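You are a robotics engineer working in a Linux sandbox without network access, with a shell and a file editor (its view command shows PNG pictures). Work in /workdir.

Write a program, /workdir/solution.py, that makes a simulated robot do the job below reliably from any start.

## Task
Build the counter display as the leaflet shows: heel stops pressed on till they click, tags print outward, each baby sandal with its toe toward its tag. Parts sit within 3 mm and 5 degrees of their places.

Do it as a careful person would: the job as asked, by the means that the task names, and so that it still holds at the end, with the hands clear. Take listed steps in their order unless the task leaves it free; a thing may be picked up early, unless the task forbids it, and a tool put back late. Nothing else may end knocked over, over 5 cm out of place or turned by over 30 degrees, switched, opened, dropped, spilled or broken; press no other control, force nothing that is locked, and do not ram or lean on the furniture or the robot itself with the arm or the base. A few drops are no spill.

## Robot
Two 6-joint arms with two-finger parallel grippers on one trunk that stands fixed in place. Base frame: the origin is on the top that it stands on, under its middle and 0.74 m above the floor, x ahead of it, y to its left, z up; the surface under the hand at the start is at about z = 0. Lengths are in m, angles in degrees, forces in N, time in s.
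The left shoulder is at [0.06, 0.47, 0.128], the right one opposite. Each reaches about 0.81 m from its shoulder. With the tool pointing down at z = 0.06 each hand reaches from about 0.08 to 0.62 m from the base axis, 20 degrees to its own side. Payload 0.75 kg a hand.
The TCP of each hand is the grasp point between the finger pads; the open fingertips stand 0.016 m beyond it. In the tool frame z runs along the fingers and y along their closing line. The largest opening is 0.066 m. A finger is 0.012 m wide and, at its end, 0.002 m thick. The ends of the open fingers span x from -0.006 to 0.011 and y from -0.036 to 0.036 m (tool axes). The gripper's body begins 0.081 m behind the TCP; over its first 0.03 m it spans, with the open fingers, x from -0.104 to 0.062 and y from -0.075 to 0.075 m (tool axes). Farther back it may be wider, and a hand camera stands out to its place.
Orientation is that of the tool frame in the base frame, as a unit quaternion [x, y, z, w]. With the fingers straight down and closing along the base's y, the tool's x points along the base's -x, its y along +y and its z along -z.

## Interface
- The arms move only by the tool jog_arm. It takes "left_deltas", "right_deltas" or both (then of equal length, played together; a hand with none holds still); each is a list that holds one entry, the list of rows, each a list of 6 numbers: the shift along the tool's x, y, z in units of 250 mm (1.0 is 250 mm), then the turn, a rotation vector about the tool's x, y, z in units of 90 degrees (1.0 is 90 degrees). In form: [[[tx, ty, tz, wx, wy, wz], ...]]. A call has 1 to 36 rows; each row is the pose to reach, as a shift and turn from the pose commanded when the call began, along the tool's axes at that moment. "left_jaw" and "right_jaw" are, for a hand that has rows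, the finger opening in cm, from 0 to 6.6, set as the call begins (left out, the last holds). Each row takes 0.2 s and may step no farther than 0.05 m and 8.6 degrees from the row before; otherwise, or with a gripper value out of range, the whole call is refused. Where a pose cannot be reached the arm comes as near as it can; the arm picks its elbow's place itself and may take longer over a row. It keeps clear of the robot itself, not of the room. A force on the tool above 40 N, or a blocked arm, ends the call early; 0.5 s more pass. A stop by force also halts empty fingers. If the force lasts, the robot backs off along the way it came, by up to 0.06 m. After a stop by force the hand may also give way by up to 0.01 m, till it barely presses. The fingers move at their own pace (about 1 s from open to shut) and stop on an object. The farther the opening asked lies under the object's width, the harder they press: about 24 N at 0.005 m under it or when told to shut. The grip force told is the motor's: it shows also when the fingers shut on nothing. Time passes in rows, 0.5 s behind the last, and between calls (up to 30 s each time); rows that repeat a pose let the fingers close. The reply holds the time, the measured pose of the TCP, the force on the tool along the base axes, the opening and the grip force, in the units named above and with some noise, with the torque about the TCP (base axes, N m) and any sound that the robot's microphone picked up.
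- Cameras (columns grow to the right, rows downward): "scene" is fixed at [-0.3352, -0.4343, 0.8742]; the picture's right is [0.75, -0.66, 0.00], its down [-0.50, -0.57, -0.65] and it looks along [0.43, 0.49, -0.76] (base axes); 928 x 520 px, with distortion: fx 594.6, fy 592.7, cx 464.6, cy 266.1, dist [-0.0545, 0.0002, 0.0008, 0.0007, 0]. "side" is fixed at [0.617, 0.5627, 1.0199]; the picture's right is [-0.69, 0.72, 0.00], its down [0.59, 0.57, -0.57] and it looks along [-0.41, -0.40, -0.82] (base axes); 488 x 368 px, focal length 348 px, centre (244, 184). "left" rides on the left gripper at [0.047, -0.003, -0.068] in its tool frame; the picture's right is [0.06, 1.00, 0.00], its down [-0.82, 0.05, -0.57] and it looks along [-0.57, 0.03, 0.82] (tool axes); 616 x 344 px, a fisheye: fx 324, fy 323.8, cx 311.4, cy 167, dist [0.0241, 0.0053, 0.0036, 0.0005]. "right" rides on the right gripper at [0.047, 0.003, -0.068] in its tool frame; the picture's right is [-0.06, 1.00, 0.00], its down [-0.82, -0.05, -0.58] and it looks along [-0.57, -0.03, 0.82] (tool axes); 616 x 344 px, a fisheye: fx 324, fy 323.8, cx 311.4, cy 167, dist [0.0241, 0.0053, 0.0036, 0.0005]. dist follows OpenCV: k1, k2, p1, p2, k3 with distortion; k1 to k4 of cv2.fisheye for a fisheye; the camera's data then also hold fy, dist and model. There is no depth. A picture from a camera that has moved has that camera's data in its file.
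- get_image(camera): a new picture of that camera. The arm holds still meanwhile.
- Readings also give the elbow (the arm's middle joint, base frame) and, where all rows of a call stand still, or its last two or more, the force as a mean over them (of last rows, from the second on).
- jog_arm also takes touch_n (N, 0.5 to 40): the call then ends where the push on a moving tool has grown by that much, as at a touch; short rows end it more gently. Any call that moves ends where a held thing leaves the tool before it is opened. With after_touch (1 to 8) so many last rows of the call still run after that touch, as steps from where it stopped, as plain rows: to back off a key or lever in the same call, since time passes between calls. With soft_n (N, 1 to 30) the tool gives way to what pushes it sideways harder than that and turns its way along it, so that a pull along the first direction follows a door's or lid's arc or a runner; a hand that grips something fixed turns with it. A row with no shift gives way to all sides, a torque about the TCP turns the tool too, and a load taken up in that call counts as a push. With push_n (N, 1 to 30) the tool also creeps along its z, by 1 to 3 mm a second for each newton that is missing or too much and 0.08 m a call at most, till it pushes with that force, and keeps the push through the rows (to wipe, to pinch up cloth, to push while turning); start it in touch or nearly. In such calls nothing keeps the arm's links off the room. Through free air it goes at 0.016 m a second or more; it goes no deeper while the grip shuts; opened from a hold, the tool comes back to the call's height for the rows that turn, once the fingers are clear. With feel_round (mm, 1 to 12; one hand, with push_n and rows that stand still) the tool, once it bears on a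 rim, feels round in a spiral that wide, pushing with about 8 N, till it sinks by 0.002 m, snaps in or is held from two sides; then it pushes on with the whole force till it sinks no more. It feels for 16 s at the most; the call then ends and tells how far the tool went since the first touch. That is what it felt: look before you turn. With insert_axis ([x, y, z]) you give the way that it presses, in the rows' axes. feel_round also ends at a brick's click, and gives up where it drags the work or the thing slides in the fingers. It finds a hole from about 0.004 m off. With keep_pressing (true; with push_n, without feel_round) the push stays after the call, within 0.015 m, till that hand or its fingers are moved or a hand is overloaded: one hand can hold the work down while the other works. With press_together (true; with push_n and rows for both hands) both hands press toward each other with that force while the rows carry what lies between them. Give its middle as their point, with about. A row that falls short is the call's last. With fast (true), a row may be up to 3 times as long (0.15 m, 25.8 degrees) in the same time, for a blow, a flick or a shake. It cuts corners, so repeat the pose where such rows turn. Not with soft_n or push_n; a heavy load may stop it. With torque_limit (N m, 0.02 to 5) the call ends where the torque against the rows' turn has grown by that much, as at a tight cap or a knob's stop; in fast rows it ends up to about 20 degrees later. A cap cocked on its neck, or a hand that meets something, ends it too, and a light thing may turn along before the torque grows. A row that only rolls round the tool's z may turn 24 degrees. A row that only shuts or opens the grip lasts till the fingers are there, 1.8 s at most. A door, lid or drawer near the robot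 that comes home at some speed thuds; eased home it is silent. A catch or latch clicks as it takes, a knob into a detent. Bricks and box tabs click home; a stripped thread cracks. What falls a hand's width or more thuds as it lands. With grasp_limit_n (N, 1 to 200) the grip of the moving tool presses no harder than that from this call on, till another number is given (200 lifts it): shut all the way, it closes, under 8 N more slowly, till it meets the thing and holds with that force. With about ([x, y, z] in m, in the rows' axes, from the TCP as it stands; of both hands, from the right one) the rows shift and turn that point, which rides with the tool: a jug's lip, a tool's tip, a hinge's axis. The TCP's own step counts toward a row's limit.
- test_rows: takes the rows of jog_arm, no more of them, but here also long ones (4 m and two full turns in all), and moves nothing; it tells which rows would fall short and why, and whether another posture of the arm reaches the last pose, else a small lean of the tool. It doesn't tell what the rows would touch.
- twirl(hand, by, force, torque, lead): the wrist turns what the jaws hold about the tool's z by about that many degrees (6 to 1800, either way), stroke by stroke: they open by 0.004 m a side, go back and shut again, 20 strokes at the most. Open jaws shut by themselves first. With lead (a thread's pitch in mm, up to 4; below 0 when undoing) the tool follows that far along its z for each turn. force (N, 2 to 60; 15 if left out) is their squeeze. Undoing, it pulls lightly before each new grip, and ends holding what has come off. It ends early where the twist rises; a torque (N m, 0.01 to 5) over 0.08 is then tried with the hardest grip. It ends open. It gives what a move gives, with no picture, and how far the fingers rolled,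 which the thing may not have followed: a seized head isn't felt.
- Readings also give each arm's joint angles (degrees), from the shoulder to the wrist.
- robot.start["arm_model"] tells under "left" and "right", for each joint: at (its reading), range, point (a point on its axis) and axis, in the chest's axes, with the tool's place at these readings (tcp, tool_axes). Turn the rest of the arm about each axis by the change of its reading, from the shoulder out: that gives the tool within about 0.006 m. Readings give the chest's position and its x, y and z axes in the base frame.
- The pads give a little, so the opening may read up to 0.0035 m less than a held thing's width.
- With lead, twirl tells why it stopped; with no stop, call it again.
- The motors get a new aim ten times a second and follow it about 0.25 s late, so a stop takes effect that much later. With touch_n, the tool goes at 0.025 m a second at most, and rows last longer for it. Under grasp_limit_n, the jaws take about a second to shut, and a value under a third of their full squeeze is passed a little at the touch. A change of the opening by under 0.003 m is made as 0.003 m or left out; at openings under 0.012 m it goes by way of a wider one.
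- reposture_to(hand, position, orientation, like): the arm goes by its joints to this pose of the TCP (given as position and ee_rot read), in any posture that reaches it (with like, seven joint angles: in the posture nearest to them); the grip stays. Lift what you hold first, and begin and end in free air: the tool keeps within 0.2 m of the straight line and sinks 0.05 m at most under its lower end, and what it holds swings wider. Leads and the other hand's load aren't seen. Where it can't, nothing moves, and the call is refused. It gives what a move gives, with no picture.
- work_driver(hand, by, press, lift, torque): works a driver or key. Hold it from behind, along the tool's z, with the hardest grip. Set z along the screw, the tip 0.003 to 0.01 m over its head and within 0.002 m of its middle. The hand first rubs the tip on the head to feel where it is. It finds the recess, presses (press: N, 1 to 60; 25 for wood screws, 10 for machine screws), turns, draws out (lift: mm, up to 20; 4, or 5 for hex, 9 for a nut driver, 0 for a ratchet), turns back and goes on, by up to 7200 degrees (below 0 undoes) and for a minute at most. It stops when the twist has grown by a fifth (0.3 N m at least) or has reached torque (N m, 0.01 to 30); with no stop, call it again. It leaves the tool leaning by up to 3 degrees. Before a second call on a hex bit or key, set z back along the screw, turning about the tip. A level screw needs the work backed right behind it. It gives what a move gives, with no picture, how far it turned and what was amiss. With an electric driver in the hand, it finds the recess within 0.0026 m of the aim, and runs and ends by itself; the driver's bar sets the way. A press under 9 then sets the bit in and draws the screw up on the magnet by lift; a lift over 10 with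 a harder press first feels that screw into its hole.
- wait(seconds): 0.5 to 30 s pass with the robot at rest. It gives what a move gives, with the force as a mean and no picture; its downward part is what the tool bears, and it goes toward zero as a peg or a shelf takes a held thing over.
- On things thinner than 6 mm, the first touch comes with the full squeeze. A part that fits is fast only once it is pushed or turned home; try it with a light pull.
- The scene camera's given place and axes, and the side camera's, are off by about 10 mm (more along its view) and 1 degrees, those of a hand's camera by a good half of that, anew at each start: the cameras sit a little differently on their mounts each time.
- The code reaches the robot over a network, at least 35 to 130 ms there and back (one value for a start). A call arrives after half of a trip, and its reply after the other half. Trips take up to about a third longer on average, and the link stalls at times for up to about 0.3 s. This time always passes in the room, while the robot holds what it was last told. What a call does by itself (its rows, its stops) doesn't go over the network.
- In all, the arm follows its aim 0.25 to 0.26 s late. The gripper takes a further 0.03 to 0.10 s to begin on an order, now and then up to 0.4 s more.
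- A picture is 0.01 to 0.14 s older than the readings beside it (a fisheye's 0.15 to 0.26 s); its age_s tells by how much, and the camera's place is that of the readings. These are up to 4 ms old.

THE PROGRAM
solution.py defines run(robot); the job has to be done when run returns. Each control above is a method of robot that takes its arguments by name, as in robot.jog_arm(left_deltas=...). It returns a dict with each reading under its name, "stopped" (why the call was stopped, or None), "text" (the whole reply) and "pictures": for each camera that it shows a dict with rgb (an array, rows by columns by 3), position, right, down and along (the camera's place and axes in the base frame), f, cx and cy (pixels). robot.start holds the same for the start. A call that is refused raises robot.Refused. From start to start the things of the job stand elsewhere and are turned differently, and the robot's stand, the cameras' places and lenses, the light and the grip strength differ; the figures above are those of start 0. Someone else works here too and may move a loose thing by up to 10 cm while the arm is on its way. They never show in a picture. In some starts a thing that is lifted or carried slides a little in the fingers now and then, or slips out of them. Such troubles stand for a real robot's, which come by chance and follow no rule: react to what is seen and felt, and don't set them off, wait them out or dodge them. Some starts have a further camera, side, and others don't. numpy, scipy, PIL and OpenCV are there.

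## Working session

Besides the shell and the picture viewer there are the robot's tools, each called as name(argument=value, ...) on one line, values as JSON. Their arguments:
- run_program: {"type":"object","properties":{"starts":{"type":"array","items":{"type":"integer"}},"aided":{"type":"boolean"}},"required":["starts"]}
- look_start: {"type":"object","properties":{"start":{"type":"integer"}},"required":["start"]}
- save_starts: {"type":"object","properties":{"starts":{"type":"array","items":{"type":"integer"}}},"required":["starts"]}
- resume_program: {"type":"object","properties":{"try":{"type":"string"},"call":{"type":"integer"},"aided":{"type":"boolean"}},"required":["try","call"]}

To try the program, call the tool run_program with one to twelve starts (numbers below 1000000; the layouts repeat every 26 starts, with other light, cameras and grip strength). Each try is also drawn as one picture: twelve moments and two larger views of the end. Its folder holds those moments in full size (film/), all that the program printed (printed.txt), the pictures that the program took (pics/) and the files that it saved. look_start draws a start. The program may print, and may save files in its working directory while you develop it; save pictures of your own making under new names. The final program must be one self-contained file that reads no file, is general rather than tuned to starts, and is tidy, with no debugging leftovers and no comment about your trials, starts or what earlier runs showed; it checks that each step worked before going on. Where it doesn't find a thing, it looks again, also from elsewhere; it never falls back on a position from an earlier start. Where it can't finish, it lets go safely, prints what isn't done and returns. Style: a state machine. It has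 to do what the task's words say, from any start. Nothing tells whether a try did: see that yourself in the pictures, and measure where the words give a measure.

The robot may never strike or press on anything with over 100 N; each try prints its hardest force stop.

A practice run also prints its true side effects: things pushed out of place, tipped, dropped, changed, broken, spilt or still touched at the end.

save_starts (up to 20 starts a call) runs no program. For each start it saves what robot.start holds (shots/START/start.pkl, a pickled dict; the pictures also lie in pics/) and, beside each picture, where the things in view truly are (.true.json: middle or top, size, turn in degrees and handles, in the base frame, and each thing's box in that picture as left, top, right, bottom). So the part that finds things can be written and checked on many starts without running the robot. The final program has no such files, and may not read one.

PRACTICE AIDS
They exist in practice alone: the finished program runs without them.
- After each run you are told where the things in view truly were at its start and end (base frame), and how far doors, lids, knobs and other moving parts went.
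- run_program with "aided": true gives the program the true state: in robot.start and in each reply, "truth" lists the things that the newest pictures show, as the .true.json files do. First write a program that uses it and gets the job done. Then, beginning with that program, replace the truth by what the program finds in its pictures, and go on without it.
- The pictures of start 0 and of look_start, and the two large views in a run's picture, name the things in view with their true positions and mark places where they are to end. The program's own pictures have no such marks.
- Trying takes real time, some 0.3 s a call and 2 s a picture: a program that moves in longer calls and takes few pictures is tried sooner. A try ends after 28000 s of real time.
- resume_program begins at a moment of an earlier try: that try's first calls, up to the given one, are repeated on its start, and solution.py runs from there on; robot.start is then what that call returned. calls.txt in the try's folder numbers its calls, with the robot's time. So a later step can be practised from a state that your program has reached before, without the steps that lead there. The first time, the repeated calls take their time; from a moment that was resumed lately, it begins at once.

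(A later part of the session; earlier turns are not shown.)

```bash
cd /workdir && cat src/g_calibration.py src/h_room.py src/i_finding.py
```

```text
# ---------------------------------------------------------------- calibration on the plate and the fingers

CELL = 0.004
GRID = np.stack(np.meshgrid(np.arange(-0.08, 0.76, CELL), np.arange(-0.8, 0.8, CELL), [0.0], indexing="ij"), -1)[:, :, 0]
PLATE_FREEDOM = np.array([1.0, 1.0, 0.3 * MM, 0.03 * DEG, 0.03 * DEG, 3.0])
Sighting = namedtuple("Sighting", "arm q seen information of_plate")


def from_above(view, image, z, depth=None):
    """The image as it would lie on a level plane at this height, and where that plane is in view."""
    uv = view.project(GRID + Z * z)
    clear = view.is_clear(uv)
    if depth is not None:
        clear &= view.sample(depth, uv) > norm(GRID + Z * z - view.eye)
    return view.sample(image, uv), clear


def stencil(half_x, half_y, yaw, size):
    cells = np.stack(np.meshgrid(*[np.arange(-size, size + 1) * CELL] * 2, indexing="ij"), -1) @ rot_z(yaw)[:2, :2]
    return np.clip((np.array([half_x, half_y]) - abs(cells)) / CELL + 0.5, 0, 1).prod(-1).astype(np.float32)


def plate_guesses(view):
    """Poses at which a light, plain patch of the plate's size lies in the picture, the likeliest first."""
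    light, clear = from_above(view, cv2.GaussianBlur(view.feature("light"), (0, 0), 1.5), PLATE_TOP)
    clear = clear.astype(np.float32)
    bright = clear * np.clip(1 + (light - np.percentile(light[clear > 0], 93)), 0, 1).astype(np.float32)
    guesses = []
    for yaw in np.arange(-90, 90, 10) * DEG:
        inner = stencil(0.11, 0.125, yaw, 55)
        ring = stencil(0.14, 0.155, yaw, 55) - stencil(0.12, 0.135, yaw, 55)
        score = sum(sign * cv2.filter2D(bright, -1, kernel) / (cv2.filter2D(clear, -1, kernel) + 0.3 * kernel.sum())
                    for sign, kernel in ((1, inner), (-1, ring)))
        at = np.unravel_index(np.argmax(score), score.shape)
        guesses += [(score[at], pose(GRID[at], rot_z(yaw + turn))) for turn in (0, np.pi)]
    return [T for _, T in sorted(guesses, key=lambda guess: -guess[0])]


class Calibration:
    """Estimates both arms' faults and the plate's pose from all sightings together."""

    def __init__(self, arms):
        self.arms, self.sightings, self.plate = arms, [], None
        count = len(FAULT_SIZE)
        self.columns = {arm: slice(6 + k * count, 6 + (k + 1) * count) for k, arm in enumerate(arms)}
        self.prior = np.diag(np.r_[PLATE_FREEDOM, FAULT_SIZE, FAULT_SIZE] ** -2.0)
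        self.information = self.prior

    @staticmethod
    def weakened(information, shift, turn):
        """The information left when the pose itself is only good to these deviations."""
        return np.linalg.inv(np.linalg.inv(information + spread(1.0, 1.0)) + np.linalg.inv(spread(shift, turn)))

    def see_fingers(self, view):
        fits = [fit_outline([view], lambda eye: finger_outline(view.opening), view.tool @ pose(shift),
                            spread(8 * MM, DEG), (32, 16, 8, 4, 2), masked=False)
                for shift in itertools.product(*[(0, -8 * MM, 8 * MM)] * 3)]
        fit = max(fits, key=lambda fit: fit.matched)
        if support(fit) > 0.8:
            self.add(view, fit, 0.5 * MM, 0.4 * DEG, False)
        return support(fit) > 0.8

    def see_plate(self, view, occluders):
        """Adds a sighting of the plate if it shows well in the view."""
        known = any(s.of_plate and s.arm is view.arm for s in self.sightings)
        guesses = [self.plate] if known else plate_guesses(view)[:8]
        fits = [fit_outline([view], plate_outline, T, spread(0.02, 3 * DEG), reaches, occluders)
                for T in guesses for reaches in ((20, 12, 6, 3, 2, 2), (10, 6, 3, 2, 2), (4, 2, 2))]
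        fit = max(fits, key=lambda fit: fit.matched)
        if fit.matched < 60 or support(fit) < 0.75:
            return False
        if self.plate is None:
            self.plate = pose(fit.T[:3, 3] * [1, 1, 0], rot_z(heading(fit.T)))
        self.add(view, fit, 0.3 * MM, 0.07 * DEG, True)
        return True

    def add(self, view, fit, shift, turn, of_plate):
        axes = np.kron(np.eye(2), fit.T[:3, :3])
        information = axes.T @ self.weakened(fit.information, shift, turn) @ axes
        self.sightings.append(Sighting(view.arm, view.q, inverse(view.T) @ fit.T, information, of_plate))
        self.solve()
        view.refresh()

    def terms(self, sighting):
        """A sighting's miss and its slopes by all unknowns, along the seen thing's own axes."""
        arm = sighting.arm

        def seen():
            return (arm.camera(sighting.q) if sighting.of_plate else arm.mount) @ sighting.seen
        slopes = np.zeros((6, len(self.prior)))
        slopes[:, :6] = -np.eye(6) * sighting.of_plate
        slopes[:, self.columns[arm]] = arm.slopes(seen)
        axes = np.kron(np.eye(2), seen()[:3, :3].T)
        return axes @ difference(seen(), self.plate if sighting.of_plate else np.eye(4)), axes @ slopes

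    def solve(self):
        for _ in range(3):
            level = np.zeros(6) if self.plate is None else difference(self.plate, pose(self.plate[:3, 3] * [1, 1, 0], rot_z(heading(self.plate))))
            information, pull = self.prior.copy(), self.prior @ np.concatenate([level] + [arm.fault for arm in self.arms])
            for sighting in self.sightings:
                miss, slopes = self.terms(sighting)
                weight = sighting.information
                if sighting is not self.sightings[-1]:
                    weight = weight / (1 + miss @ weight @ miss / 50)
                information += slopes.T @ weight @ slopes
                pull += slopes.T @ weight @ miss
            step = -np.linalg.solve(information, pull)
            if self.plate is not None:
                self.plate = nudged(self.plate, step[:6])
            for arm in self.arms:
                arm.calibrate(arm.fault + step[self.columns[arm]])
            self.information = information
            if abs(step).max() < 1e-3:
                break

    def forecast(self, view):
        """What a sighting of the plate in a view yet to be taken would add to the information."""
        edges = plate_outline(apply(inverse(self.plate), view.eye))
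        points, along = np.vstack([e.points for e in edges]), np.vstack([e.along for e in edges])
        uv = view.project(apply(self.plate, points))
        normal = unit(view.project(apply(self.plate, points + 1e-4 * along)) - uv) @ [[0, 1], [-1, 0]]
        clear = view.is_clear(uv + 10 * normal) & view.is_clear(uv - 10 * normal)
        if clear.mean() < 0.6:
            return None
        slope = Match(view, points[clear], uv[clear], normal[clear], None, None, None).misses(self.plate)[1]
        slopes = self.terms(Sighting(view.arm, view.q, inverse(view.T) @ self.plate, None, True))[1]
        slopes = np.kron(np.eye(2), self.plate[:3, :3]) @ slopes
        return slopes.T @ self.weakened(slope.T @ slope / 0.64, 0.3 * MM, 0.07 * DEG) @ slopes

    def best_viewpoints(self, arm, router, count):
        """Joint angles from which further sightings of the plate tell the most about an arm."""
        random, options = np.random.default_rng(1), []
        for _ in range(6000):
            R = rot_z(random.uniform(-np.pi, np.pi)) @ rot(np.r_[random.uniform(-0.6, 0.6, 2), 0]) @ DOWN
            T = pose(self.plate[:3, 3] + np.r_[random.uniform(-0.3, 0.3, 2), random.uniform(0.17, 0.34)], R)
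            camera = apply(inverse(T @ arm.nominal_mount), self.plate[:3, 3])
            q = arm.joints(T) if camera[2] > 0.8 * norm(camera) and camera[1] < 0 else None
            if q is not None and len(options) < 70 and router.gap(q) > 0.03:
                gain = self.forecast(arm.preview(q))
                options += [(q, gain)] * (gain is not None)
        chosen, information = [], self.information
        for _ in range(min(count, len(options))):
            q, gain = options.pop(int(np.argmax([np.linalg.slogdet(information + gain)[1] for _, gain in options])))
            chosen, information = chosen + [q], information + gain
        return chosen


def in_order(start, stops):
    """The joint angles ordered into a short tour."""
    tour, stops = [start], list(stops)
    while stops:
        tour.append(stops.pop(int(np.argmin([(abs(q - tour[-1]) * [2, 2, 2, 1, 1, 1]).max() for q in stops]))))
    return tour[1:]


# ---------------------------------------------------------------- the room

LEAFLET_HALF_WIDTH, LEAFLET_HALF_DEPTH = 0.21, 0.097
PARTS_ZONE = box((-1, -1, 0), (1, 1, 0.125))
LEAFLET_ZONE = box((0.5, -1, 0), (1, 1, 0.3))


def leaflet_solids():
    """The leaning card and the room that its prop takes, in a frame on the table under their middle."""
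    half = LEAFLET_HALF_WIDTH
    return placed(pose(-X * 0.101, rot_y(28.5 * DEG)), [box((0, -half, 0), (0.05, half, 0.297))]) + [
        box((x, -half, 0), (LEAFLET_HALF_DEPTH, half, top)) for x, top in ((-0.06, 0.07), (-0.01, 0.16), (0.04, 0.26))]


class Room:
    """Where the table was seen bare. Walls are taken to stand wherever the table seen so far ends."""

    def __init__(self):
        self.bare, self.seen, self.covered = np.zeros((3,) + GRID.shape[:2])
        self.back, self.left, self.right = 0.6, 0.57, -0.57
        self.leaflet = None

    def walls(self):
        return [box((self.back, -2, 0), (2, 2, 2)), box((-2, self.left, 0), (2, 2, 2)), box((-2, -2, 0), (2, self.right, 2))]

    def leaflet_solids(self):
        return [] if self.leaflet is None else placed(self.leaflet, leaflet_solids())

    def solids(self):
        return self.walls() + (self.leaflet_solids() or [LEAFLET_ZONE])

    @staticmethod
    def is_steep(view, points):
        distance = norm(points - view.eye)
        return (distance < 0.55) & (view.eye[2] > 0.62 * distance)

    def add(self, view):
        table, clear = from_above(view, view.feature("table"), 0.0, view.depth_image(Space(view.robot_shape), 0.01))
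        clear &= view.eye[2] > 0.3 * norm(GRID - view.eye)
        self.seen += clear
        self.bare += clear * table
        inner = cv2.erode(clear.astype(np.uint8), np.ones((11, 11), np.uint8)) > 0
        self.covered += inner & self.is_steep(view, GRID)
        bare = cv2.morphologyEx((self.bare > 0.7).astype(np.uint8), cv2.MORPH_OPEN, np.ones((7, 7), np.uint8))
        _, labels, stats, _ = cv2.connectedComponentsWithStats(bare)
        cells = GRID[(bare > 0) & (stats[labels, cv2.CC_STAT_AREA] > 500) & (GRID[..., 0] > 0.05)]
        if len(cells) > 500:
            x, y = np.sort(cells[:, 0]), np.sort(cells[:, 1])
            self.back, self.left, self.right = max(0.6, x[-20]), max(0.57, y[-20]), min(-0.57, y[20])

    def find_leaflet(self, plate):
        """Fits the leaflet's footprint to the gap in the bare table beyond the plate."""
        bare = np.minimum(self.bare, 1).astype(np.float32)
        taken = ((self.seen > 0) - bare).astype(np.float32)
        ahead = GRID[..., 0] > plate[0, 3] + 0.15
        best = []
        for yaw in np.arange(-20, 21, 2) * DEG:
            inner = stencil(LEAFLET_HALF_DEPTH, LEAFLET_HALF_WIDTH, yaw, 66)
            ring = stencil(LEAFLET_HALF_DEPTH + 0.016, LEAFLET_HALF_WIDTH + 0.016, yaw, 66) - inner
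            rim = inner - stencil(LEAFLET_HALF_DEPTH - 0.016, LEAFLET_HALF_WIDTH - 0.016, yaw, 66)
            score = (cv2.filter2D(bare, -1, ring - 2 * inner) + 0.3 * cv2.filter2D(taken, -1, rim)) / ring.sum() * ahead
            at = np.unravel_index(np.argmax(score), score.shape)
            best.append((score[at], pose(GRID[at], rot_z(yaw))))
        score, T = max(best, key=lambda entry: entry[0])
        self.leaflet = T if score > 0.5 else None
        return score

    def wanted(self, plate):
        """Spots on the table where a part could lie, and what a further view of each is worth."""
        spots, covered = GRID[::6, ::6].reshape(-1, 3), self.covered[::6, ::6].ravel()
        keep = ((spots[:, 0] > -0.03) & (spots[:, 0] < self.back + 0.02) & (spots[:, 1] < self.left + 0.02)
                & (spots[:, 1] > self.right - 0.02))
        taken = TRUNK + placed(plate, PLATE_SOLIDS[:1]) + self.leaflet_solids()
        keep &= Space(taken).distances(spots + Z * 0.01).min(0) > 0.015
        return spots[keep], np.array([1.0, 0.35, 0.05, 0.0])[np.minimum(covered[keep], 3).astype(int)]


def lookouts(arm):
    """Joint angles from which an arm could look down from high above the table."""
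    views = []
    for bearing in np.arange(-45, 121, 15) * DEG:
        for radius, z, tilt in ((0.2, 0.28, 15), (0.2, 0.22, 40), (0.3, 0.28, 15), (0.4, 0.28, 15), (0.36, 0.3, 0), (0.45, 0.32, -15)):
            for roll in (0, -60, 60) if bearing < 20 * DEG else (0,):
                q = arm.joints(perch(arm, bearing, radius, z, tilt * DEG) @ pose(turn=rot_z(roll * DEG)))
                if q is not None:
                    views.append(q)
    return views


def shown(arm, q, spots, space):
    """Which spots a picture from these joint angles would show well."""
    view = arm.preview(q)
    uv = view.project(spots[:, None] + 0.02 * np.array([X, -X, Y, -Y, 2 * Z]))
    return view.is_clear(uv).all(1) & Room.is_steep(view, spots) & ~space.hides(view.eye, spots + Z * 0.01)


# ---------------------------------------------------------------- finding the parts

LEVELS = (0.007, 0.016, 0.028)
PAINTS = ("wood", "red", "green", "blue", "black")
ROUGHLY_ON_TABLE = spread([8 * MM, 8 * MM, 0.7 * MM], np.array([0.1, 0.1, 10]) * DEG)


class Thing:
    """A part and where it is believed to be. Its seat is its place in the display, once it is there."""

    def __init__(self, kind, T):
        self.kind, self.T, self.seat, self.evidence, self.failed_grips = kind, T, None, 0.0, []
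        self.is_judged = self.has_clicked = False

    def solids(self):
        return placed(self.T, self.kind.solids)

    def middle(self):
        return apply(self.T, self.kind.solids[0].T[:3, 3]) if self.kind.family != "sandal" else apply(self.T, Z * 0.02)

    def weigh_mark(self, view, occluders):
        """Adds what a view tells about the part's front and back; tells whether that turned it round."""
        if self.kind.has_mark:
            self.evidence += self.kind.mark(view, self.T, occluders)
        turned = self.evidence < 0
        if turned:
            self.T, self.evidence = self.T @ pose(turn=rot_z(np.pi)), -self.evidence
        return turned


def space_of(things, more=()):
    return Space([solid for thing in things for solid in thing.solids()] + list(more))


def body_points(kind):
    """Points well inside a part's solids that show its main paint."""
    corners = np.array(list(itertools.product((-0.5, 0.5), (-0.5, 0.5), (-0.7, -0.25, 0.25, 0.7))))
    if kind.family == "sandal":
        return np.vstack([((a + b) / 2)[4:-4] for a, b in kind.ribbons[:-3]])
    return apply(kind.solids[0].T, corners * kind.solids[0].half)


def paint_share(kind, T, views, occluders):
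    """How much of a part at this pose shows its paint, and how much of it is in view."""
    points, painted, seen = apply(T, body_points(kind)), 0.0, 0
    for view in views:
        uv = view.project(points)
        clear = view.is_clear(uv) & ~(occluders + view.robot_shape).hides(view.eye, points)
        painted, seen = painted + view.sample(view.feature(kind.paint), uv)[clear].sum(), seen + clear.sum()
    return painted / max(seen, 1), seen / len(points)


def best_views(views, place, occluders, count):
    """The views that show a place nearest and least hidden."""
    points, ranks = place + 0.02 * np.array([X, -X, Y, -Y, Z]), []
    for view in views:
        clear = view.is_clear(view.project(points))
        if clear.any():
            clear &= ~(occluders + view.robot_shape).hides(view.eye, points)
        ranks.append(clear.mean() ** 2 / norm(place - view.eye))
    return [views[k] for k in np.argsort(ranks)[::-1][:count] if ranks[k] > 0.3]


class PaintMaps:
    """For each paint and level over the table, the share of the views that see this paint there."""

    def __init__(self, views, hiding):
        self.maps = np.zeros((len(LEVELS),) + GRID.shape[:2] + (len(PAINTS),), np.float32)
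        self.weight = np.zeros((len(LEVELS),) + GRID.shape[:2], np.float32)
        for view in views:
            depth = view.depth_image(hiding + view.robot_shape, 2 * MM)
            distance = norm(GRID - view.eye)
            worth = (view.eye[2] > 0.3 * distance) / np.maximum(distance, 0.2) ** 2
            paints = np.dstack([view.feature(paint) for paint in PAINTS])
            for k, z in enumerate(LEVELS):
                image, clear = from_above(view, paints, z, depth)
                self.maps[k] += image * (clear * worth)[..., None]
                self.weight[k] += clear * worth
        self.maps /= self.weight[..., None] + 1e-6
        self.weight = (self.weight > 0).astype(np.float32)

    def guesses(self, kind, rest, count):
        """The poses at which a part in this rest fits the maps best."""
        size = int(max(norm(apply(rest @ s.T, s.half * [1, 1, k])[:2]) for s in kind.solids for k in (1, -1)) / CELL) + 6
        cells = np.stack(np.meshgrid(*[np.arange(-size, size + 1) * CELL] * 2, [0.0], indexing="ij"), -1).reshape(-1, 3)
        upright = rest[2, 2] > 0.9
        yaws = [0.0] if kind.is_round and upright else np.arange(0, 180 if kind.has_mark and upright else 360, 10) * DEG
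        scores = []
        for yaw in yaws:
            space = Space(placed(pose(turn=rot_z(yaw)) @ rest, kind.solids))
            terms = {1: [0, 0], -1: [0, 0]}
            for k, z in enumerate(LEVELS):
                distances = space.distances(cells + Z * z)
                for paint in set(kind.paints()):
                    inside = ramp(distances[np.array(kind.paints()) == paint].min(0), 1.5 * MM, -1.5 * MM)
                    ring = ramp(abs(distances.min(0) - 0.009), 0.006, 0.003)
                    for sign, kernel in ((1, inside), (-1, ring)) if inside.sum() > 2 else ():
                        kernel = kernel.reshape(2 * size + 1, -1).astype(np.float32)
                        terms[sign][0] += cv2.filter2D(self.maps[k, ..., PAINTS.index(paint)], -1, kernel)
                        terms[sign][1] += 0.8 * cv2.filter2D(self.weight[k], -1, kernel) + 0.2 * kernel.sum()
            scores.append(sum(sign * total / area for sign, (total, area) in terms.items()))
        best, turn = np.max(scores, 0), np.argmax(scores, 0)
        peaks = np.argwhere((best >= cv2.dilate(best, np.ones((5, 5)))) & (best > 0.12))
        peaks = sorted(map(tuple, peaks), key=lambda at: -best[at])[:count]
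        return [pose(GRID[at], rot_z(yaws[turn[at]])) @ rest for at in peaks]


def merit(kind, fit):
    return (fit.matched - kind.least_support * fit.expected) / (fit.expected + 15)


def is_still_there(thing, views, occluders):
    """Whether the views show the part where it is believed to be, or cannot tell; follows a loose one that has shifted a little."""
    kind, near = thing.kind, best_views(views, thing.middle(), occluders, 3)
    painted, in_view = paint_share(kind, thing.T, near, occluders)
    if in_view < 0.7:
        return True
    fit = fit_outline(near, kind.outline, thing.T, ROUGHLY_ON_TABLE, (4, 2, 2), occluders)
    note("   still", kind.name, "%.0f/%.0f paint %.2f view %.1f" % (fit.matched, fit.expected, painted, in_view), difference(fit.T, thing.T) / np.repeat([MM, DEG], 3))  # dev
    if thing.seat is not None:
        return painted > kind.least_paint / 3 or support(fit) > 0.4
    if merit(kind, fit) > 0 and norm(fit.T[:3, 3] - thing.T[:3, 3]) > 3 * MM:
        thing.T = fit.T
    return support(fit) > 0.7 * kind.least_support and painted > kind.least_paint / 2


def find_parts(views, wanted, known, fixed, fallen=False):
    """Seeks parts of the wanted kinds (a list with repeats) among the known things and fixed solids."""
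    found, wanted = [], list(wanted)
    maps = PaintMaps(views, space_of(known, fixed))
    for family in ("shelf", "sandal", "post", "tag", "stop"):
        occluders, options = space_of(known + found, fixed), []
        for kind in dict.fromkeys(kind for kind in wanted if kind.family == family):
            count = 16 if family == "post" else 3 + 2 * wanted.count(kind)
            for T in (T for rest in kind.rests[:None if fallen else 1] for T in maps.guesses(kind, rest, count)):
                for start in [T] + [T @ pose(turn=rot_z(np.pi))] * (family == "sandal"):
                    thing = Thing(kind, start)
                    near = best_views(views, thing.middle(), occluders, 5)
                    if near and occluders.gap(apply(start, body_points(kind))) > -2 * MM and paint_share(kind, start, near, occluders)[0] > kind.least_paint / 2:
                        thing.T = fit_outline(near, kind.outline, start, ROUGHLY_ON_TABLE, (8, 5, 3, 2), occluders).T
                        options.append((thing, near))
        while options:
            occluders, rated = space_of(known + found, fixed), []
            for thing, near in options:
                if thing.kind in wanted and occluders.gap(apply(thing.T, body_points(thing.kind))) > 0:
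                    fit = fit_outline(near, thing.kind.outline, thing.T, ROUGHLY_ON_TABLE, (2,), occluders)
                    thing.T, painted = fit.T, paint_share(thing.kind, fit.T, near, occluders)[0]
                    rated.append((merit(thing.kind, fit) * (painted > thing.kind.least_paint), thing, near))
            rated.sort(key=lambda entry: -entry[0])
            if not rated or rated[0][0] <= 0:
                break
            _, thing, near = rated[0]
            found.append(thing)
            wanted.remove(thing.kind)
            options = [entry[1:] for entry in rated[1:]]
    for thing in found:
        occluders = space_of([other for other in known + found if other is not thing], fixed)
        for view in views:
            thing.weigh_mark(view, occluders + view.robot_shape)
    return found
```

```bash
cd /workdir && cat src/j_planning.py dev/recorder.py build.py lib.py
```

```text
# ---------------------------------------------------------------- planning grips and moves

PAD_MIDDLE = 0.0025
HOVER = 0.025
RELAY_COST = 5.0
TURNS = np.array([pose(turn=rot_z(angle * DEG)) for angle in range(0, 360, 15)])
TIP_SKIN = FINGER_SKIN[FINGER_SKIN[:, 2] > -0.01] * [1, 0, 1]

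# A grip is the tool's pose in the part's frame. A berth is where an arm holds a part with it at the start
# or end of a move, with the opening that the fingers have room for and how far they go straight up.
Grip = namedtuple("Grip", "T width cost")
Berth = namedtuple("Berth", "arm grip part opening rise cost")
Move = namedtuple("Move", "thing pick place seat cost")


class Seat:
    """A place in the display, given on the plate or on the part in another seat."""

    def __init__(self, kind, column, place, base=None):
        self.kind, self.column, self.place, self.base, self.thing = kind, column, pose(place), base, None
        self.name = f"{kind.name} in the {('left', 'middle', 'right')[column]} column"

    def pose(self, plate):
        return (plate if self.base is None else self.base.pose(plate)) @ self.place

    def is_done(self):
        return self.thing is not None and (self.kind is not STOP or self.thing.has_clicked)


def leaflet_steps():
    """The seats, step by step as the leaflet has them."""
    posts = [Seat(POSTS[c], c, (x, y, PLATE_TOP)) for c, y in enumerate(COLUMNS) for x in PEG_ROWS]
    shelves = [Seat(SHELF, c, (np.mean(PEG_ROWS), y, PLATE_TOP + POSTS[c].length)) for c, y in enumerate(COLUMNS)]
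    stops = [Seat(STOP, c, (SHELF.pin, 0, SHELF.thickness), shelf) for c, shelf in enumerate(shelves)]
    tags = [Seat(TAGS[c], c, (SLOT_ROW, y, PLATE_TOP - Tag.engage)) for c, y in enumerate(COLUMNS)]
    sandals = [Seat(SANDALS[c], c, (-0.008, 0, SHELF.thickness), shelf) for c, shelf in enumerate(shelves)]
    return [posts, shelves, stops, tags, sandals]


def is_upright(T):
    return T[2, 2] > 0.9


def part_skin(kind, step=0.012):
    return np.vstack([skin(solid, step) for solid in kind.solids])


def straddles():
    """Tool poses in a shelf's frame with one open fingertip on the heel stop and the other on the shelf.

    The pin lies behind the rear post, so a push on the stop alone would lever the shelf off the front post."""
    lean, result = np.arcsin(STOP.length / (FULL_OPENING + 2 * MM)), []
    for tilt, flip in itertools.product(range(-40, 41, 10), (0, np.pi)):
        R = rot_y(-lean) @ rot_x(tilt * DEG) @ rot_z(np.pi / 2) @ DOWN @ rot_z(flip)
        tip = np.array([0.003 - 0.005 * np.sign(round(R[2, 0], 3)), np.sign(R[0, 1]) * FULL_OPENING / 2, FINGERTIP])
        result.append((pose((SHELF.pin, 0, SHELF.thickness + STOP.length) - R @ tip, R), tip, (tilt / 35) ** 2))
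    return result


def grips(kind, T):
    """The grips that suit a part lying at this pose, with the fingertips clear of what it rests on."""
    ground, result = apply(T, part_skin(kind))[:, 2].min(), []
    flips = (0,) if kind.is_round else (0, np.pi)
    rolls = (0, np.pi) if kind.is_round and not is_upright(T) else (0,)
    for pinch, flip, roll in itertools.product(kind.pinches, flips, rolls):
        for tilt in pinch.tilts:
            G = pose(pinch.point, rot_z(pinch.turn + roll) @ rot_y(tilt * DEG) @ DOWN @ rot_z(flip)) @ pose((-PAD_MIDDLE, 0, -pinch.depth))
            W = T @ G
            if W[2, 2] < -0.45 and abs(W[2, 1]) < 0.2:
                back = max(0, (kind.floor - apply(G, TIP_SKIN)[:, 2].min()) / -G[2, 2], (ground + 1.5 * MM - apply(W, TIP_SKIN)[:, 2].min()) / -W[2, 2])
                if pinch.depth + back < 0.02:
                    result.append(Grip(G @ pose(-Z * back), pinch.width, pinch.cost + (tilt / 35) ** 2))
    return result


class Planner:
    """Plans how one part gets to a seat: at once, or by way of a free spot on the table."""

    def __init__(self, arms, thing, others, fixed, plate, ahead=()):
        """fixed maps each arm to the solids that it must keep clear of, apart from the parts and the plate.
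        ahead are the parts as they will stand in the display by the time that this one is needed."""
        self.arms, self.thing, self.kind, self.fixed, self.plate = arms, thing, thing.kind, fixed, plate
        self.present, self.others = others, others + list(ahead)
        self.grips = [grip._replace(cost=grip.cost + 3 * sum(np.allclose(grip.T, T, atol=0.002) for T in thing.failed_grips))
                      for grip in grips(self.kind, thing.T)]
        self.skin = part_skin(self.kind)

    def spaces(self, arm, T):
        """What the fingers and what the rest of the arm must avoid, by a part at this pose."""
        under = apply(T, self.skin)
        under = under[under[:, 2] < under[:, 2].min() + 2 * MM]
        groups = [other.solids() for other in (self.present if T is self.thing.T else self.others)] + [placed(self.plate, PLATE_SOLIDS)]
        beside_it = [solids for solids in groups if under[0, 2] < 0.005 or Space(solids).gap(under) > 2 * MM]
        return Space(sum(beside_it, self.fixed[arm])), Space(sum(groups, self.fixed[arm] + [TABLE]))

    def rise(self, grip, T, picking):
        if not picking:
            return self.kind.engage + HOVER
        return apply(T, self.skin)[:, 2].max() - apply(T @ grip.T, FINGER_SKIN)[:, 2].min() + HOVER

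    def strains(self, arm, grip, poses, rise):
        tools = poses @ grip.T
        return np.maximum(arm.strain(tools), arm.strain(shifted(tools, Z * (rise + 0.012))))

    def berth(self, arm, grip, poses, picking, spaces):
        """The best of these poses of the part for the grip, or None."""
        rise, best = self.rise(grip, poses[0], picking), None
        strains = self.strains(arm, grip, poses, rise)
        for k in np.argsort(strains):
            if strains[k] >= (np.inf if best is None else best.cost):
                break
            tools = [shifted(poses[k] @ grip.T, Z * height) for height in (0, rise / 2, rise)]
            body = Router(arm, spaces[1], 0.0)
            room = min(body.body_gap(arm.solve(tool), 0.03) for tool in tools)
            for slack in (0.007, 0.004, 0.0022) if room > 0.005 else ():
                opening = min(FULL_OPENING, grip.width + 2 * slack)
                gap = spaces[0].gap(np.vstack([apply(tool, fingers_skin(opening)) for tool in tools]), 0.012)
                cost = strains[k] + 4 * ramp(room, 0.025, 0.0) ** 2 + 5 * ramp(gap, 0.01, 0.0) ** 3 + 4 * ramp(slack, 0.007, 0.001) ** 2
                if gap > 0.5 * MM and (best is None or cost < best.cost):
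                    best = Berth(arm, grip, poses[k], opening, rise, cost)
        return best

    def turned(self, T):
        return T @ TURNS if self.kind.is_round and is_upright(T) else T[None]

    def berths(self, grips, seat=None):
        """For every arm and grip, a bound on the cost and a function that gives the berth: at a seat, or where the part lies."""
        T, picking, table = self.thing.T if seat is None else seat.pose(self.plate), seat is None, {}
        poses = self.turned(T)
        for arm in self.arms:
            spaces = self.spaces(arm, T)
            for k, grip in enumerate(grips):
                bound = self.strains(arm, grip, poses, self.rise(grip, T, picking)).min()
                if bound < np.inf:
                    table[arm, k] = bound + grip.cost / 2, cache(partial(self.berth, arm, grip, poses, picking, spaces))
        return table

    def direct(self, seat, limit=np.inf):
        picks, places, best = self.berths(self.grips), self.berths(self.grips, seat), None
        for key in sorted((key for key in picks if key in places), key=lambda key: picks[key][0] + places[key][0]):
            if picks[key][0] + places[key][0] >= limit:
                break
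            pick = picks[key][1]()
            place = pick and places[key][1]()
            if place and pick.cost + place.cost + pick.grip.cost < limit:
                limit = pick.cost + place.cost + pick.grip.cost
                best = Move(self.thing, pick, place, seat, limit)
        return best

    def best_berths(self, count, seat=None):
        found = []
        for bound, berth in sorted(self.berths(self.grips if seat is None else grips(self.kind, pose()), seat).values(), key=lambda entry: entry[0]):
            if len(found) >= count and bound > found[count - 1].cost + found[count - 1].grip.cost / 2:
                break
            found = sorted(filter(None, found + [berth()]), key=lambda b: b.cost + b.grip.cost / 2)
        return found[:count]

    def spots(self):
        """Upright poses of the part on the free table, and a cost for their nearness to other things."""
        space = space_of(self.others, self.fixed[self.arms[0]] + placed(self.plate, PLATE_SOLIDS))
        cells = GRID[::3, ::3].reshape(-1, 3)
        cells = cells[(cells[:, 0] > 0.04) & (cells[:, 0] < 0.6) & (abs(cells[:, 1]) < 0.55)]
        free = np.minimum(space.distances(cells + Z * 0.008).min(0), space.distances(cells + Z * 0.07).min(0))
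        lookup = cKDTree(cells)
        poses = np.array([pose(cell) for cell in cells[free > 0.03]])
        if not self.kind.is_round:
            poses = (poses[:, None] @ TURNS).reshape(-1, 4, 4)
        foot = np.unique(np.round(part_skin(self.kind, 0.03) * [1, 1, 0], 3), axis=0)
        apart, nearest = lookup.query(foot @ poses[:, :3, :3].transpose(0, 2, 1) + poses[:, None, :3, 3])
        room = (free[nearest] - apart).min(1)
        return poses[room > 0.012], 3 * ramp(room[room > 0.012], 0.04, 0.005) ** 2

    def relay(self, seat, limit=np.inf, picks=None):
        """A move to a spot from which the part can then be brought to the seat."""
        picks = picks or self.best_berths(5)
        places = self.best_berths(4, seat) if picks else []
        if not places:
            return None
        spots, crowding = self.spots()
        turns = TURNS[::2] if self.kind.is_round else TURNS[:1]

        def bounds(berth, picking):
            strains = self.strains(berth.arm, berth.grip, spots[:, None] @ turns, self.rise(berth.grip, pose(), picking))
            return strains.min(1) + berth.cost + berth.grip.cost / 2
        downs, ups = np.array([bounds(b, False) for b in picks]), np.array([bounds(b, True) for b in places])
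        totals = downs[:, None] + ups[None] + crowding + RELAY_COST
        best, tries = None, 0
        while totals.min() < limit and tries < (150 if best is None else 25):
            i, j, k = np.unravel_index(np.argmin(totals), totals.shape)
            pick, place, tries = picks[i], places[j], tries + 1
            totals[i, j, (norm(spots[:, :3, 3] - spots[k, :3, 3]) < 0.02) & (spots[:, :3, 0] @ spots[k, :3, 0] > 0.9)] = np.inf
            totals[:, :, k] += 0.3
            down = self.berth(pick.arm, pick.grip, self.turned(spots[k]), False, self.spaces(pick.arm, spots[k]))
            up = down and self.berth(place.arm, place.grip, self.turned(spots[k]), True, self.spaces(place.arm, spots[k]))
            cost = up and sum(b.cost + b.grip.cost / 4 for b in (pick, down, up, place)) + crowding[k] + RELAY_COST
            if up and cost < limit:
                best, limit = Move(self.thing, pick, down, None, cost), cost
        return best

    def onward(self, held, seat, aside):
        """A move for the part as it now lies in the fingers: to the seat if that suits, or else onto the table."""
        T = seat.pose(self.plate)
        if not aside and apply(held.grip.T, TIP_SKIN)[:, 2].min() > self.kind.floor - 2.5 * MM:
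            place = self.berth(held.arm, held.grip, self.turned(T), False, self.spaces(held.arm, T))
            if place is not None:
                return Move(self.thing, held, place, seat, place.cost)
        return self.relay(seat, picks=[held])


import pickle, traceback, time as _time, os, re, copy
np.set_printoptions(precision=1, suppress=True, linewidth=200)
RESUME=None;STOP_AFTER=None;VERBOSE=False
def show(T): return '(%.1f %.1f %.1f | %s)'%(*(T[:3,3]*1e3),' '.join('%.1f'%a for a in Rotation.from_matrix(T[:3,:3]).as_euler('xyz',True)))
class Recorder:
    def __init__(s, robot):
        s.robot=robot; s.Refused=robot.Refused; s.start=robot.start; s.log=[('start',{},s.slim(robot.start))]; s.extra={'views':[],'shapes':[],'fits':[]}; s.t=0; s.notes=open('notes.txt','w'); s.count=0; s.base=0
    def slim(s, r):
        r=dict(r); r['pictures']={k:{a:b for a,b in p.items() if a!='rgb'} for k,p in r.get('pictures',{}).items()}; return r
    def __getattr__(s, name):
        f=getattr(s.robot,name)
        def call(**k):
            r=f(**k); s.log.append((name,k,s.slim(r))); s.t=r.get('t',s.t)
            if r.get('stopped') or heard(r): note('  !',name,r.get('stopped'),heard(r))
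            return r
        return call
    def save(s): pickle.dump((s.log,s.extra),open('log.pkl','wb'))
def heard(r): return ' '.join(l for l in r.get('text','').splitlines() if re.search('sound|heard|click|thud',l))
def note(*a): print('%d t%.0f'%(len(REC.log)-1+REC.base,REC.t),*a,file=REC.notes,flush=True)
def note_view(v):
    v.index=len(REC.extra['views']);REC.extra['views'].append((len(REC.log)-1,v.arm.name,v.q,''));REC.extra['shapes'].append([tuple(s) for s in v.robot_shape])
def note_fit(label,view,outline,fit,T0,local=False):
    d=difference(fit.T,T0)
    if local: d=np.r_[d[:3]@T0[:3,:3],d[3:]@T0[:3,:3]]
    note('  %s v%d %.0f/%.0f'%(label,view.index,fit.matched,fit.expected),d/np.repeat([MM,DEG],3))
    REC.extra['fits'].append((label,view.index,view.project(apply(fit.T,np.vstack([e.points for e in outline(apply(inverse(fit.T),view.eye))])))))
def note_move(m,seat):
    tl=lambda b:round(np.degrees(np.arccos(min(1,-(b.part@b.grip.T)[2,2]))))
    note('MOVE',m.thing.kind.name,show(m.thing.T),'->',seat.name if m.seat else 'relay '+show(m.place.part),m.pick.arm.name,'tilt',tl(m.pick),tl(m.place),'open %.0f'%(m.pick.opening*1e3),'cost %.1f %.1f'%(m.pick.cost,m.place.cost))
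KINDS={k.name:k for k in POSTS+[SHELF,STOP]+TAGS+SANDALS}
class Pk(pickle.Pickler):
    def persistent_id(s,o):
        if isinstance(o,Kind): return o.name
        if o is REC: return 'REC'
        if isinstance(o,type) and o.__name__ in globals() and globals()[o.__name__] is o and o.__module__==Job.__module__: return 'class '+o.__name__
class Un(pickle.Unpickler):
    def persistent_load(s,k): return REC if k=='REC' else globals()[k[6:]] if k.startswith('class ') else KINDS[k]
def checkpoint(job):
    os.makedirs('cp',exist_ok=True);keep=job.views;job.views=[]
    try: Pk(open('cp/%d.pkl'%(len(REC.log)-1+REC.base),'wb')).dump(job)
    finally: job.views=keep
    REC.extra.update(plate=job.plate,faults={a.name:a.fault for a in job.arms},leaflet=job.room.leaflet,things=[(t.kind.name,t.T) for t in job.things])
    REC.save()
    if STOP_AFTER is not None and sum(s.is_done() for s in job.seats)>=STOP_AFTER: raise KeyboardInterrupt
_init=Job.__init__
def _restore(job,robot):
    if RESUME is None: return _init(job,robot)
    old=Un(open('/workdir/runs/%s/cp/%d.pkl'%RESUME,'rb')).load();REC.base=RESUME[1]
    job.__dict__.update(old.__dict__)
Job.__init__=_restore
_run=run
def run(robot):
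    global REC
    REC=Recorder(robot)
    try: _run(REC)
    except KeyboardInterrupt: pass
    except Exception: traceback.print_exc(file=__import__('sys').stdout);note(traceback.format_exc())
    note('END cpu %.0f'%_time.process_time());REC.save()
"""build.py dev [K=V | file.py ...] | final"""
import glob,sys,re,base64,zlib
mode=sys.argv[1] if len(sys.argv)>1 else 'dev'
s=''.join(open(f).read() for f in sorted(glob.glob('/workdir/src/[a-z]_*.py')))
if mode=='final': s=''.join(l for l in s.splitlines(True) if not l.rstrip().endswith('# dev'))
else: s+='\n\n'+open('/workdir/dev/recorder.py').read()+'\n'+'\n'.join(open(a).read() if a.endswith('.py') else a for a in sys.argv[2:])
open('/workdir/solution.py','w').write(s.rstrip('\n')+'\n')
compile(s,'solution.py','exec');print(len(s.splitlines()),'lines')
import glob,pickle,json,sys,time
for _f in sorted(glob.glob('/workdir/src/[a-y]_*.py')): exec(compile(open(_f).read(),_f,'exec'))
from mont import mont
def note(*a): print(*a)
np.set_printoptions(precision=2,suppress=True,linewidth=200)
class Fake:
    def __init__(s,start): s.start=start
def start(s): return pickle.load(open(f'/workdir/shots/{s}/start.pkl','rb'))
def draw(view,outline,T,img=None,col=(255,0,0),scale=2):
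    if img is None: img=cv2.resize(view.rgb.astype(np.uint8),None,fx=scale,fy=scale,interpolation=cv2.INTER_CUBIC)
    for e in outline(apply(inverse(T),view.eye)):
        for u in (view.project(apply(T,e.points))+.5)*scale-.5: cv2.circle(img,tuple(int(round(x*16)) for x in u),16,col,-1,cv2.LINE_AA,4)
    return img
def sheet(imgs,out,cols):
    from PIL import Image
    h=max(i.shape[0] for i in imgs);w=max(i.shape[1] for i in imgs);rows=-(-len(imgs)//cols)
    S=np.zeros((rows*h,cols*w,3),np.uint8)
    for k,i in enumerate(imgs):
        if i.ndim==2: i=np.dstack([i]*3)
        S[k//cols*h:k//cols*h+i.shape[0],k%cols*w:k%cols*w+i.shape[1]]=np.clip(i,0,255)
    Image.fromarray(S).save(out)
def view_of(arm,picture):
    U,_,V=np.linalg.svd(np.c_[picture["right"],picture["down"],picture["along"]])
    return View(picture,arm,arm.chain.solve(pose(picture["position"],U@V)@inverse(arm.nominal_mount)))
def show(T): return '(%.1f %.1f %.1f | %s)'%(*(T[:3,3]*1e3),' '.join('%.2f'%a for a in Rotation.from_matrix(T[:3,:3]).as_euler('xyz',True)))
def truth(s): return json.load(open(f'/workdir/shots/{s%26}/pics/000_scene.true.json'))['things']
from PIL import Image
import os
def load(run):
    run=run if run.startswith('runs') else 'runs/'+run
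    log,extra=pickle.load(open(run+'/log.pkl','rb'))
    for n in('left','right'):
        if n in log[0][2]['pictures'] and os.path.exists(f'{run}/pics/000_{n}.png'): log[0][2]['pictures'][n]['rgb']=np.array(Image.open(f'{run}/pics/000_{n}.png').convert('RGB'))
    return log,extra,run
def picture(log,run,i,name):
    p=dict(log[i][2]['pictures'][name]);fs=sorted((f for f in glob.glob(run+'/pics/*.png') if '/000_' not in f),key=lambda f:int(os.path.basename(f).split('_')[0]));k=sum(l[0]=='get_image' for l in log[:i]);k+=len(fs)-sum(l[0]=='get_image' for l in log);assert name in fs[k];p['rgb']=np.array(Image.open(fs[k]).convert('RGB'));return p
def survey(run):
    log,extra,run=load(run);arms={n:Arm(Fake(log[0][2]),n) for n in('left','right')}
    for n,a in arms.items(): a.calibrate(extra['faults'][n] if len(extra['faults'][n])==len(FAULT_SIZE) else a.fault)
    views=[]
    for i,n,q,tag in extra['views']:
        j=max(j for j in range(i) if log[j][0]!='get_image');arms[n].take(log[j][2]);v=View(picture(log,run,i,n),arms[n],arms[n].q);v.tag=tag;v.index=i
        if 'shapes' in extra: v.robot_shape=[Solid(*x) for x in extra['shapes'][len(views)]]
        views.append(v)
    return views,arms,extra
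def mosaic(views,z=0.0):
    S=[]
    for v in views:
        im,c=from_above(v,v.rgb,z);d=norm(GRID-v.eye);c=c&(v.eye[2]/d>.5)
        S.append(np.where(c[...,None],im,np.nan))
    import warnings;warnings.simplefilter('ignore')
    return np.nan_to_num(np.nanmedian(S,0))[::-1,::-1]
for _f in glob.glob('/workdir/v/[abc].png'): os.remove(_f)
def fit_shape(views,make,T,p,free,pose_prior,reaches=(6,3,2,2),occluders=None,psig=None,verbose=True):
    """make(p)->outline(eye); p dict; per view small pose slack"""
    p=dict(p);p0=dict(p)
    for reach in reaches:
      for rep in range(2):
        n=6+len(free);H=np.zeros((n,n));g=np.zeros(n);res=[];exp=0
        for v in views:
            eye=apply(inverse(T),v.eye);E=make(p)(eye);P=np.vstack([e.points for e in E])
            occ=occluders(p,T) if callable(occluders) else occluders
            m=v.match(E,T,reach,occ);exp+=m.expected
            if not len(m.points): continue
            idx=np.argmin(norm(m.points[:,None]-P[None]),1)
            miss,J=m.misses(T);cols=[]
            for k in free:
                q=dict(p);q[k]+=1e-5;P2=np.vstack([e.points for e in make(q)(eye)])
                cols.append(((v.project(apply(T,P2[idx]))-v.project(apply(T,P[idx])))*m.normal).sum(1)/1e-5)
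            Jv=J[:,:3];J=np.c_[J,np.array(cols).reshape(len(free),-1).T] if free else J
            s=np.zeros(3)
            for it in range(3):
                r=miss+Jv@s;w=m.weights/(1+(r/(.3*reach+.1))**2)/.36
                A=Jv.T@(Jv*w[:,None])+np.eye(3)/(.4*MM)**2;s=-np.linalg.solve(A,Jv.T@(w*miss))
            C=J.T@(Jv*w[:,None]);H+=J.T@(J*w[:,None])-C@np.linalg.solve(A,C.T);g+=J.T@(w*(miss+Jv@s));res+=list(miss+Jv@s)
        H[:6,:6]+=pose_prior
        for i,k in enumerate(free): sg=(psig or {}).get(k,3*MM);H[6+i,6+i]+=sg**-2;g[6+i]+=(p[k]-p0[k])*sg**-2
        d=-np.linalg.solve(H,g);T=nudged(T,d[:6])
        for i,k in enumerate(free): p[k]+=d[6+i]
    sd=np.sqrt(np.diag(np.linalg.inv(H)))
    if verbose: print(show(T),'n',len(res),'of %.0f'%exp,'med %.2f'%np.median(np.abs(res)),' '.join('%s=%.2f±%.2f'%(k,p[k]*1e3,sd[6+i]*1e3) for i,k in enumerate(free)))
    return T,p
def crop(view,c,r,scale=4,outline=None,T=None,occ=None):
    u=view.project(np.array(c,float));big=cv2.resize(view.rgb,None,fx=scale,fy=scale,interpolation=cv2.INTER_CUBIC).clip(0,255)
    big=(255*(big/255)**.7).astype(np.uint8)
    if outline is not None:
        for e in outline(apply(inverse(T),view.eye)):
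            W=apply(T,e.points)
            if occ is not None and len(W): W=W[~occ.hides(view.eye,W)]
            for w in (view.project(W)+.5)*scale-.5: cv2.circle(big,tuple(int(round(x*16)) for x in w),20,(0,255,255),-1,cv2.LINE_AA,4)
    big=cv2.copyMakeBorder(big,*[r*scale*2]*4,cv2.BORDER_CONSTANT);a=((u+r)*scale).astype(int).clip(0,None)
    return big[a[1]:a[1]+2*r*scale,a[0]:a[0]+2*r*scale]
def true_things(s,things=None):
    """[(kind,T)] from truth; colours by listing order"""
    out=[];n={'article tag':0,'baby sandal':0}
    for t in things or truth(s):
        nm=t['name'];c=np.array(t['centre'])*[1,1,0];T=pose(c,rot_z((t['yaw']+90)*DEG))
        if nm.endswith('post'): k=[p for p in POSTS if p.name==nm][0]
        elif nm=='display shelf': k=SHELF
        elif nm=='heel stop': k=STOP
        elif nm in n: k=(TAGS if 'tag' in nm else SANDALS)[n[nm]];n[nm]+=1
        else: continue
        out.append((k,T))
    return out
SURVEYS=['009_start0','009_start1']+['010_start%d'%k for k in(2,4,9,12,14,21)]
```

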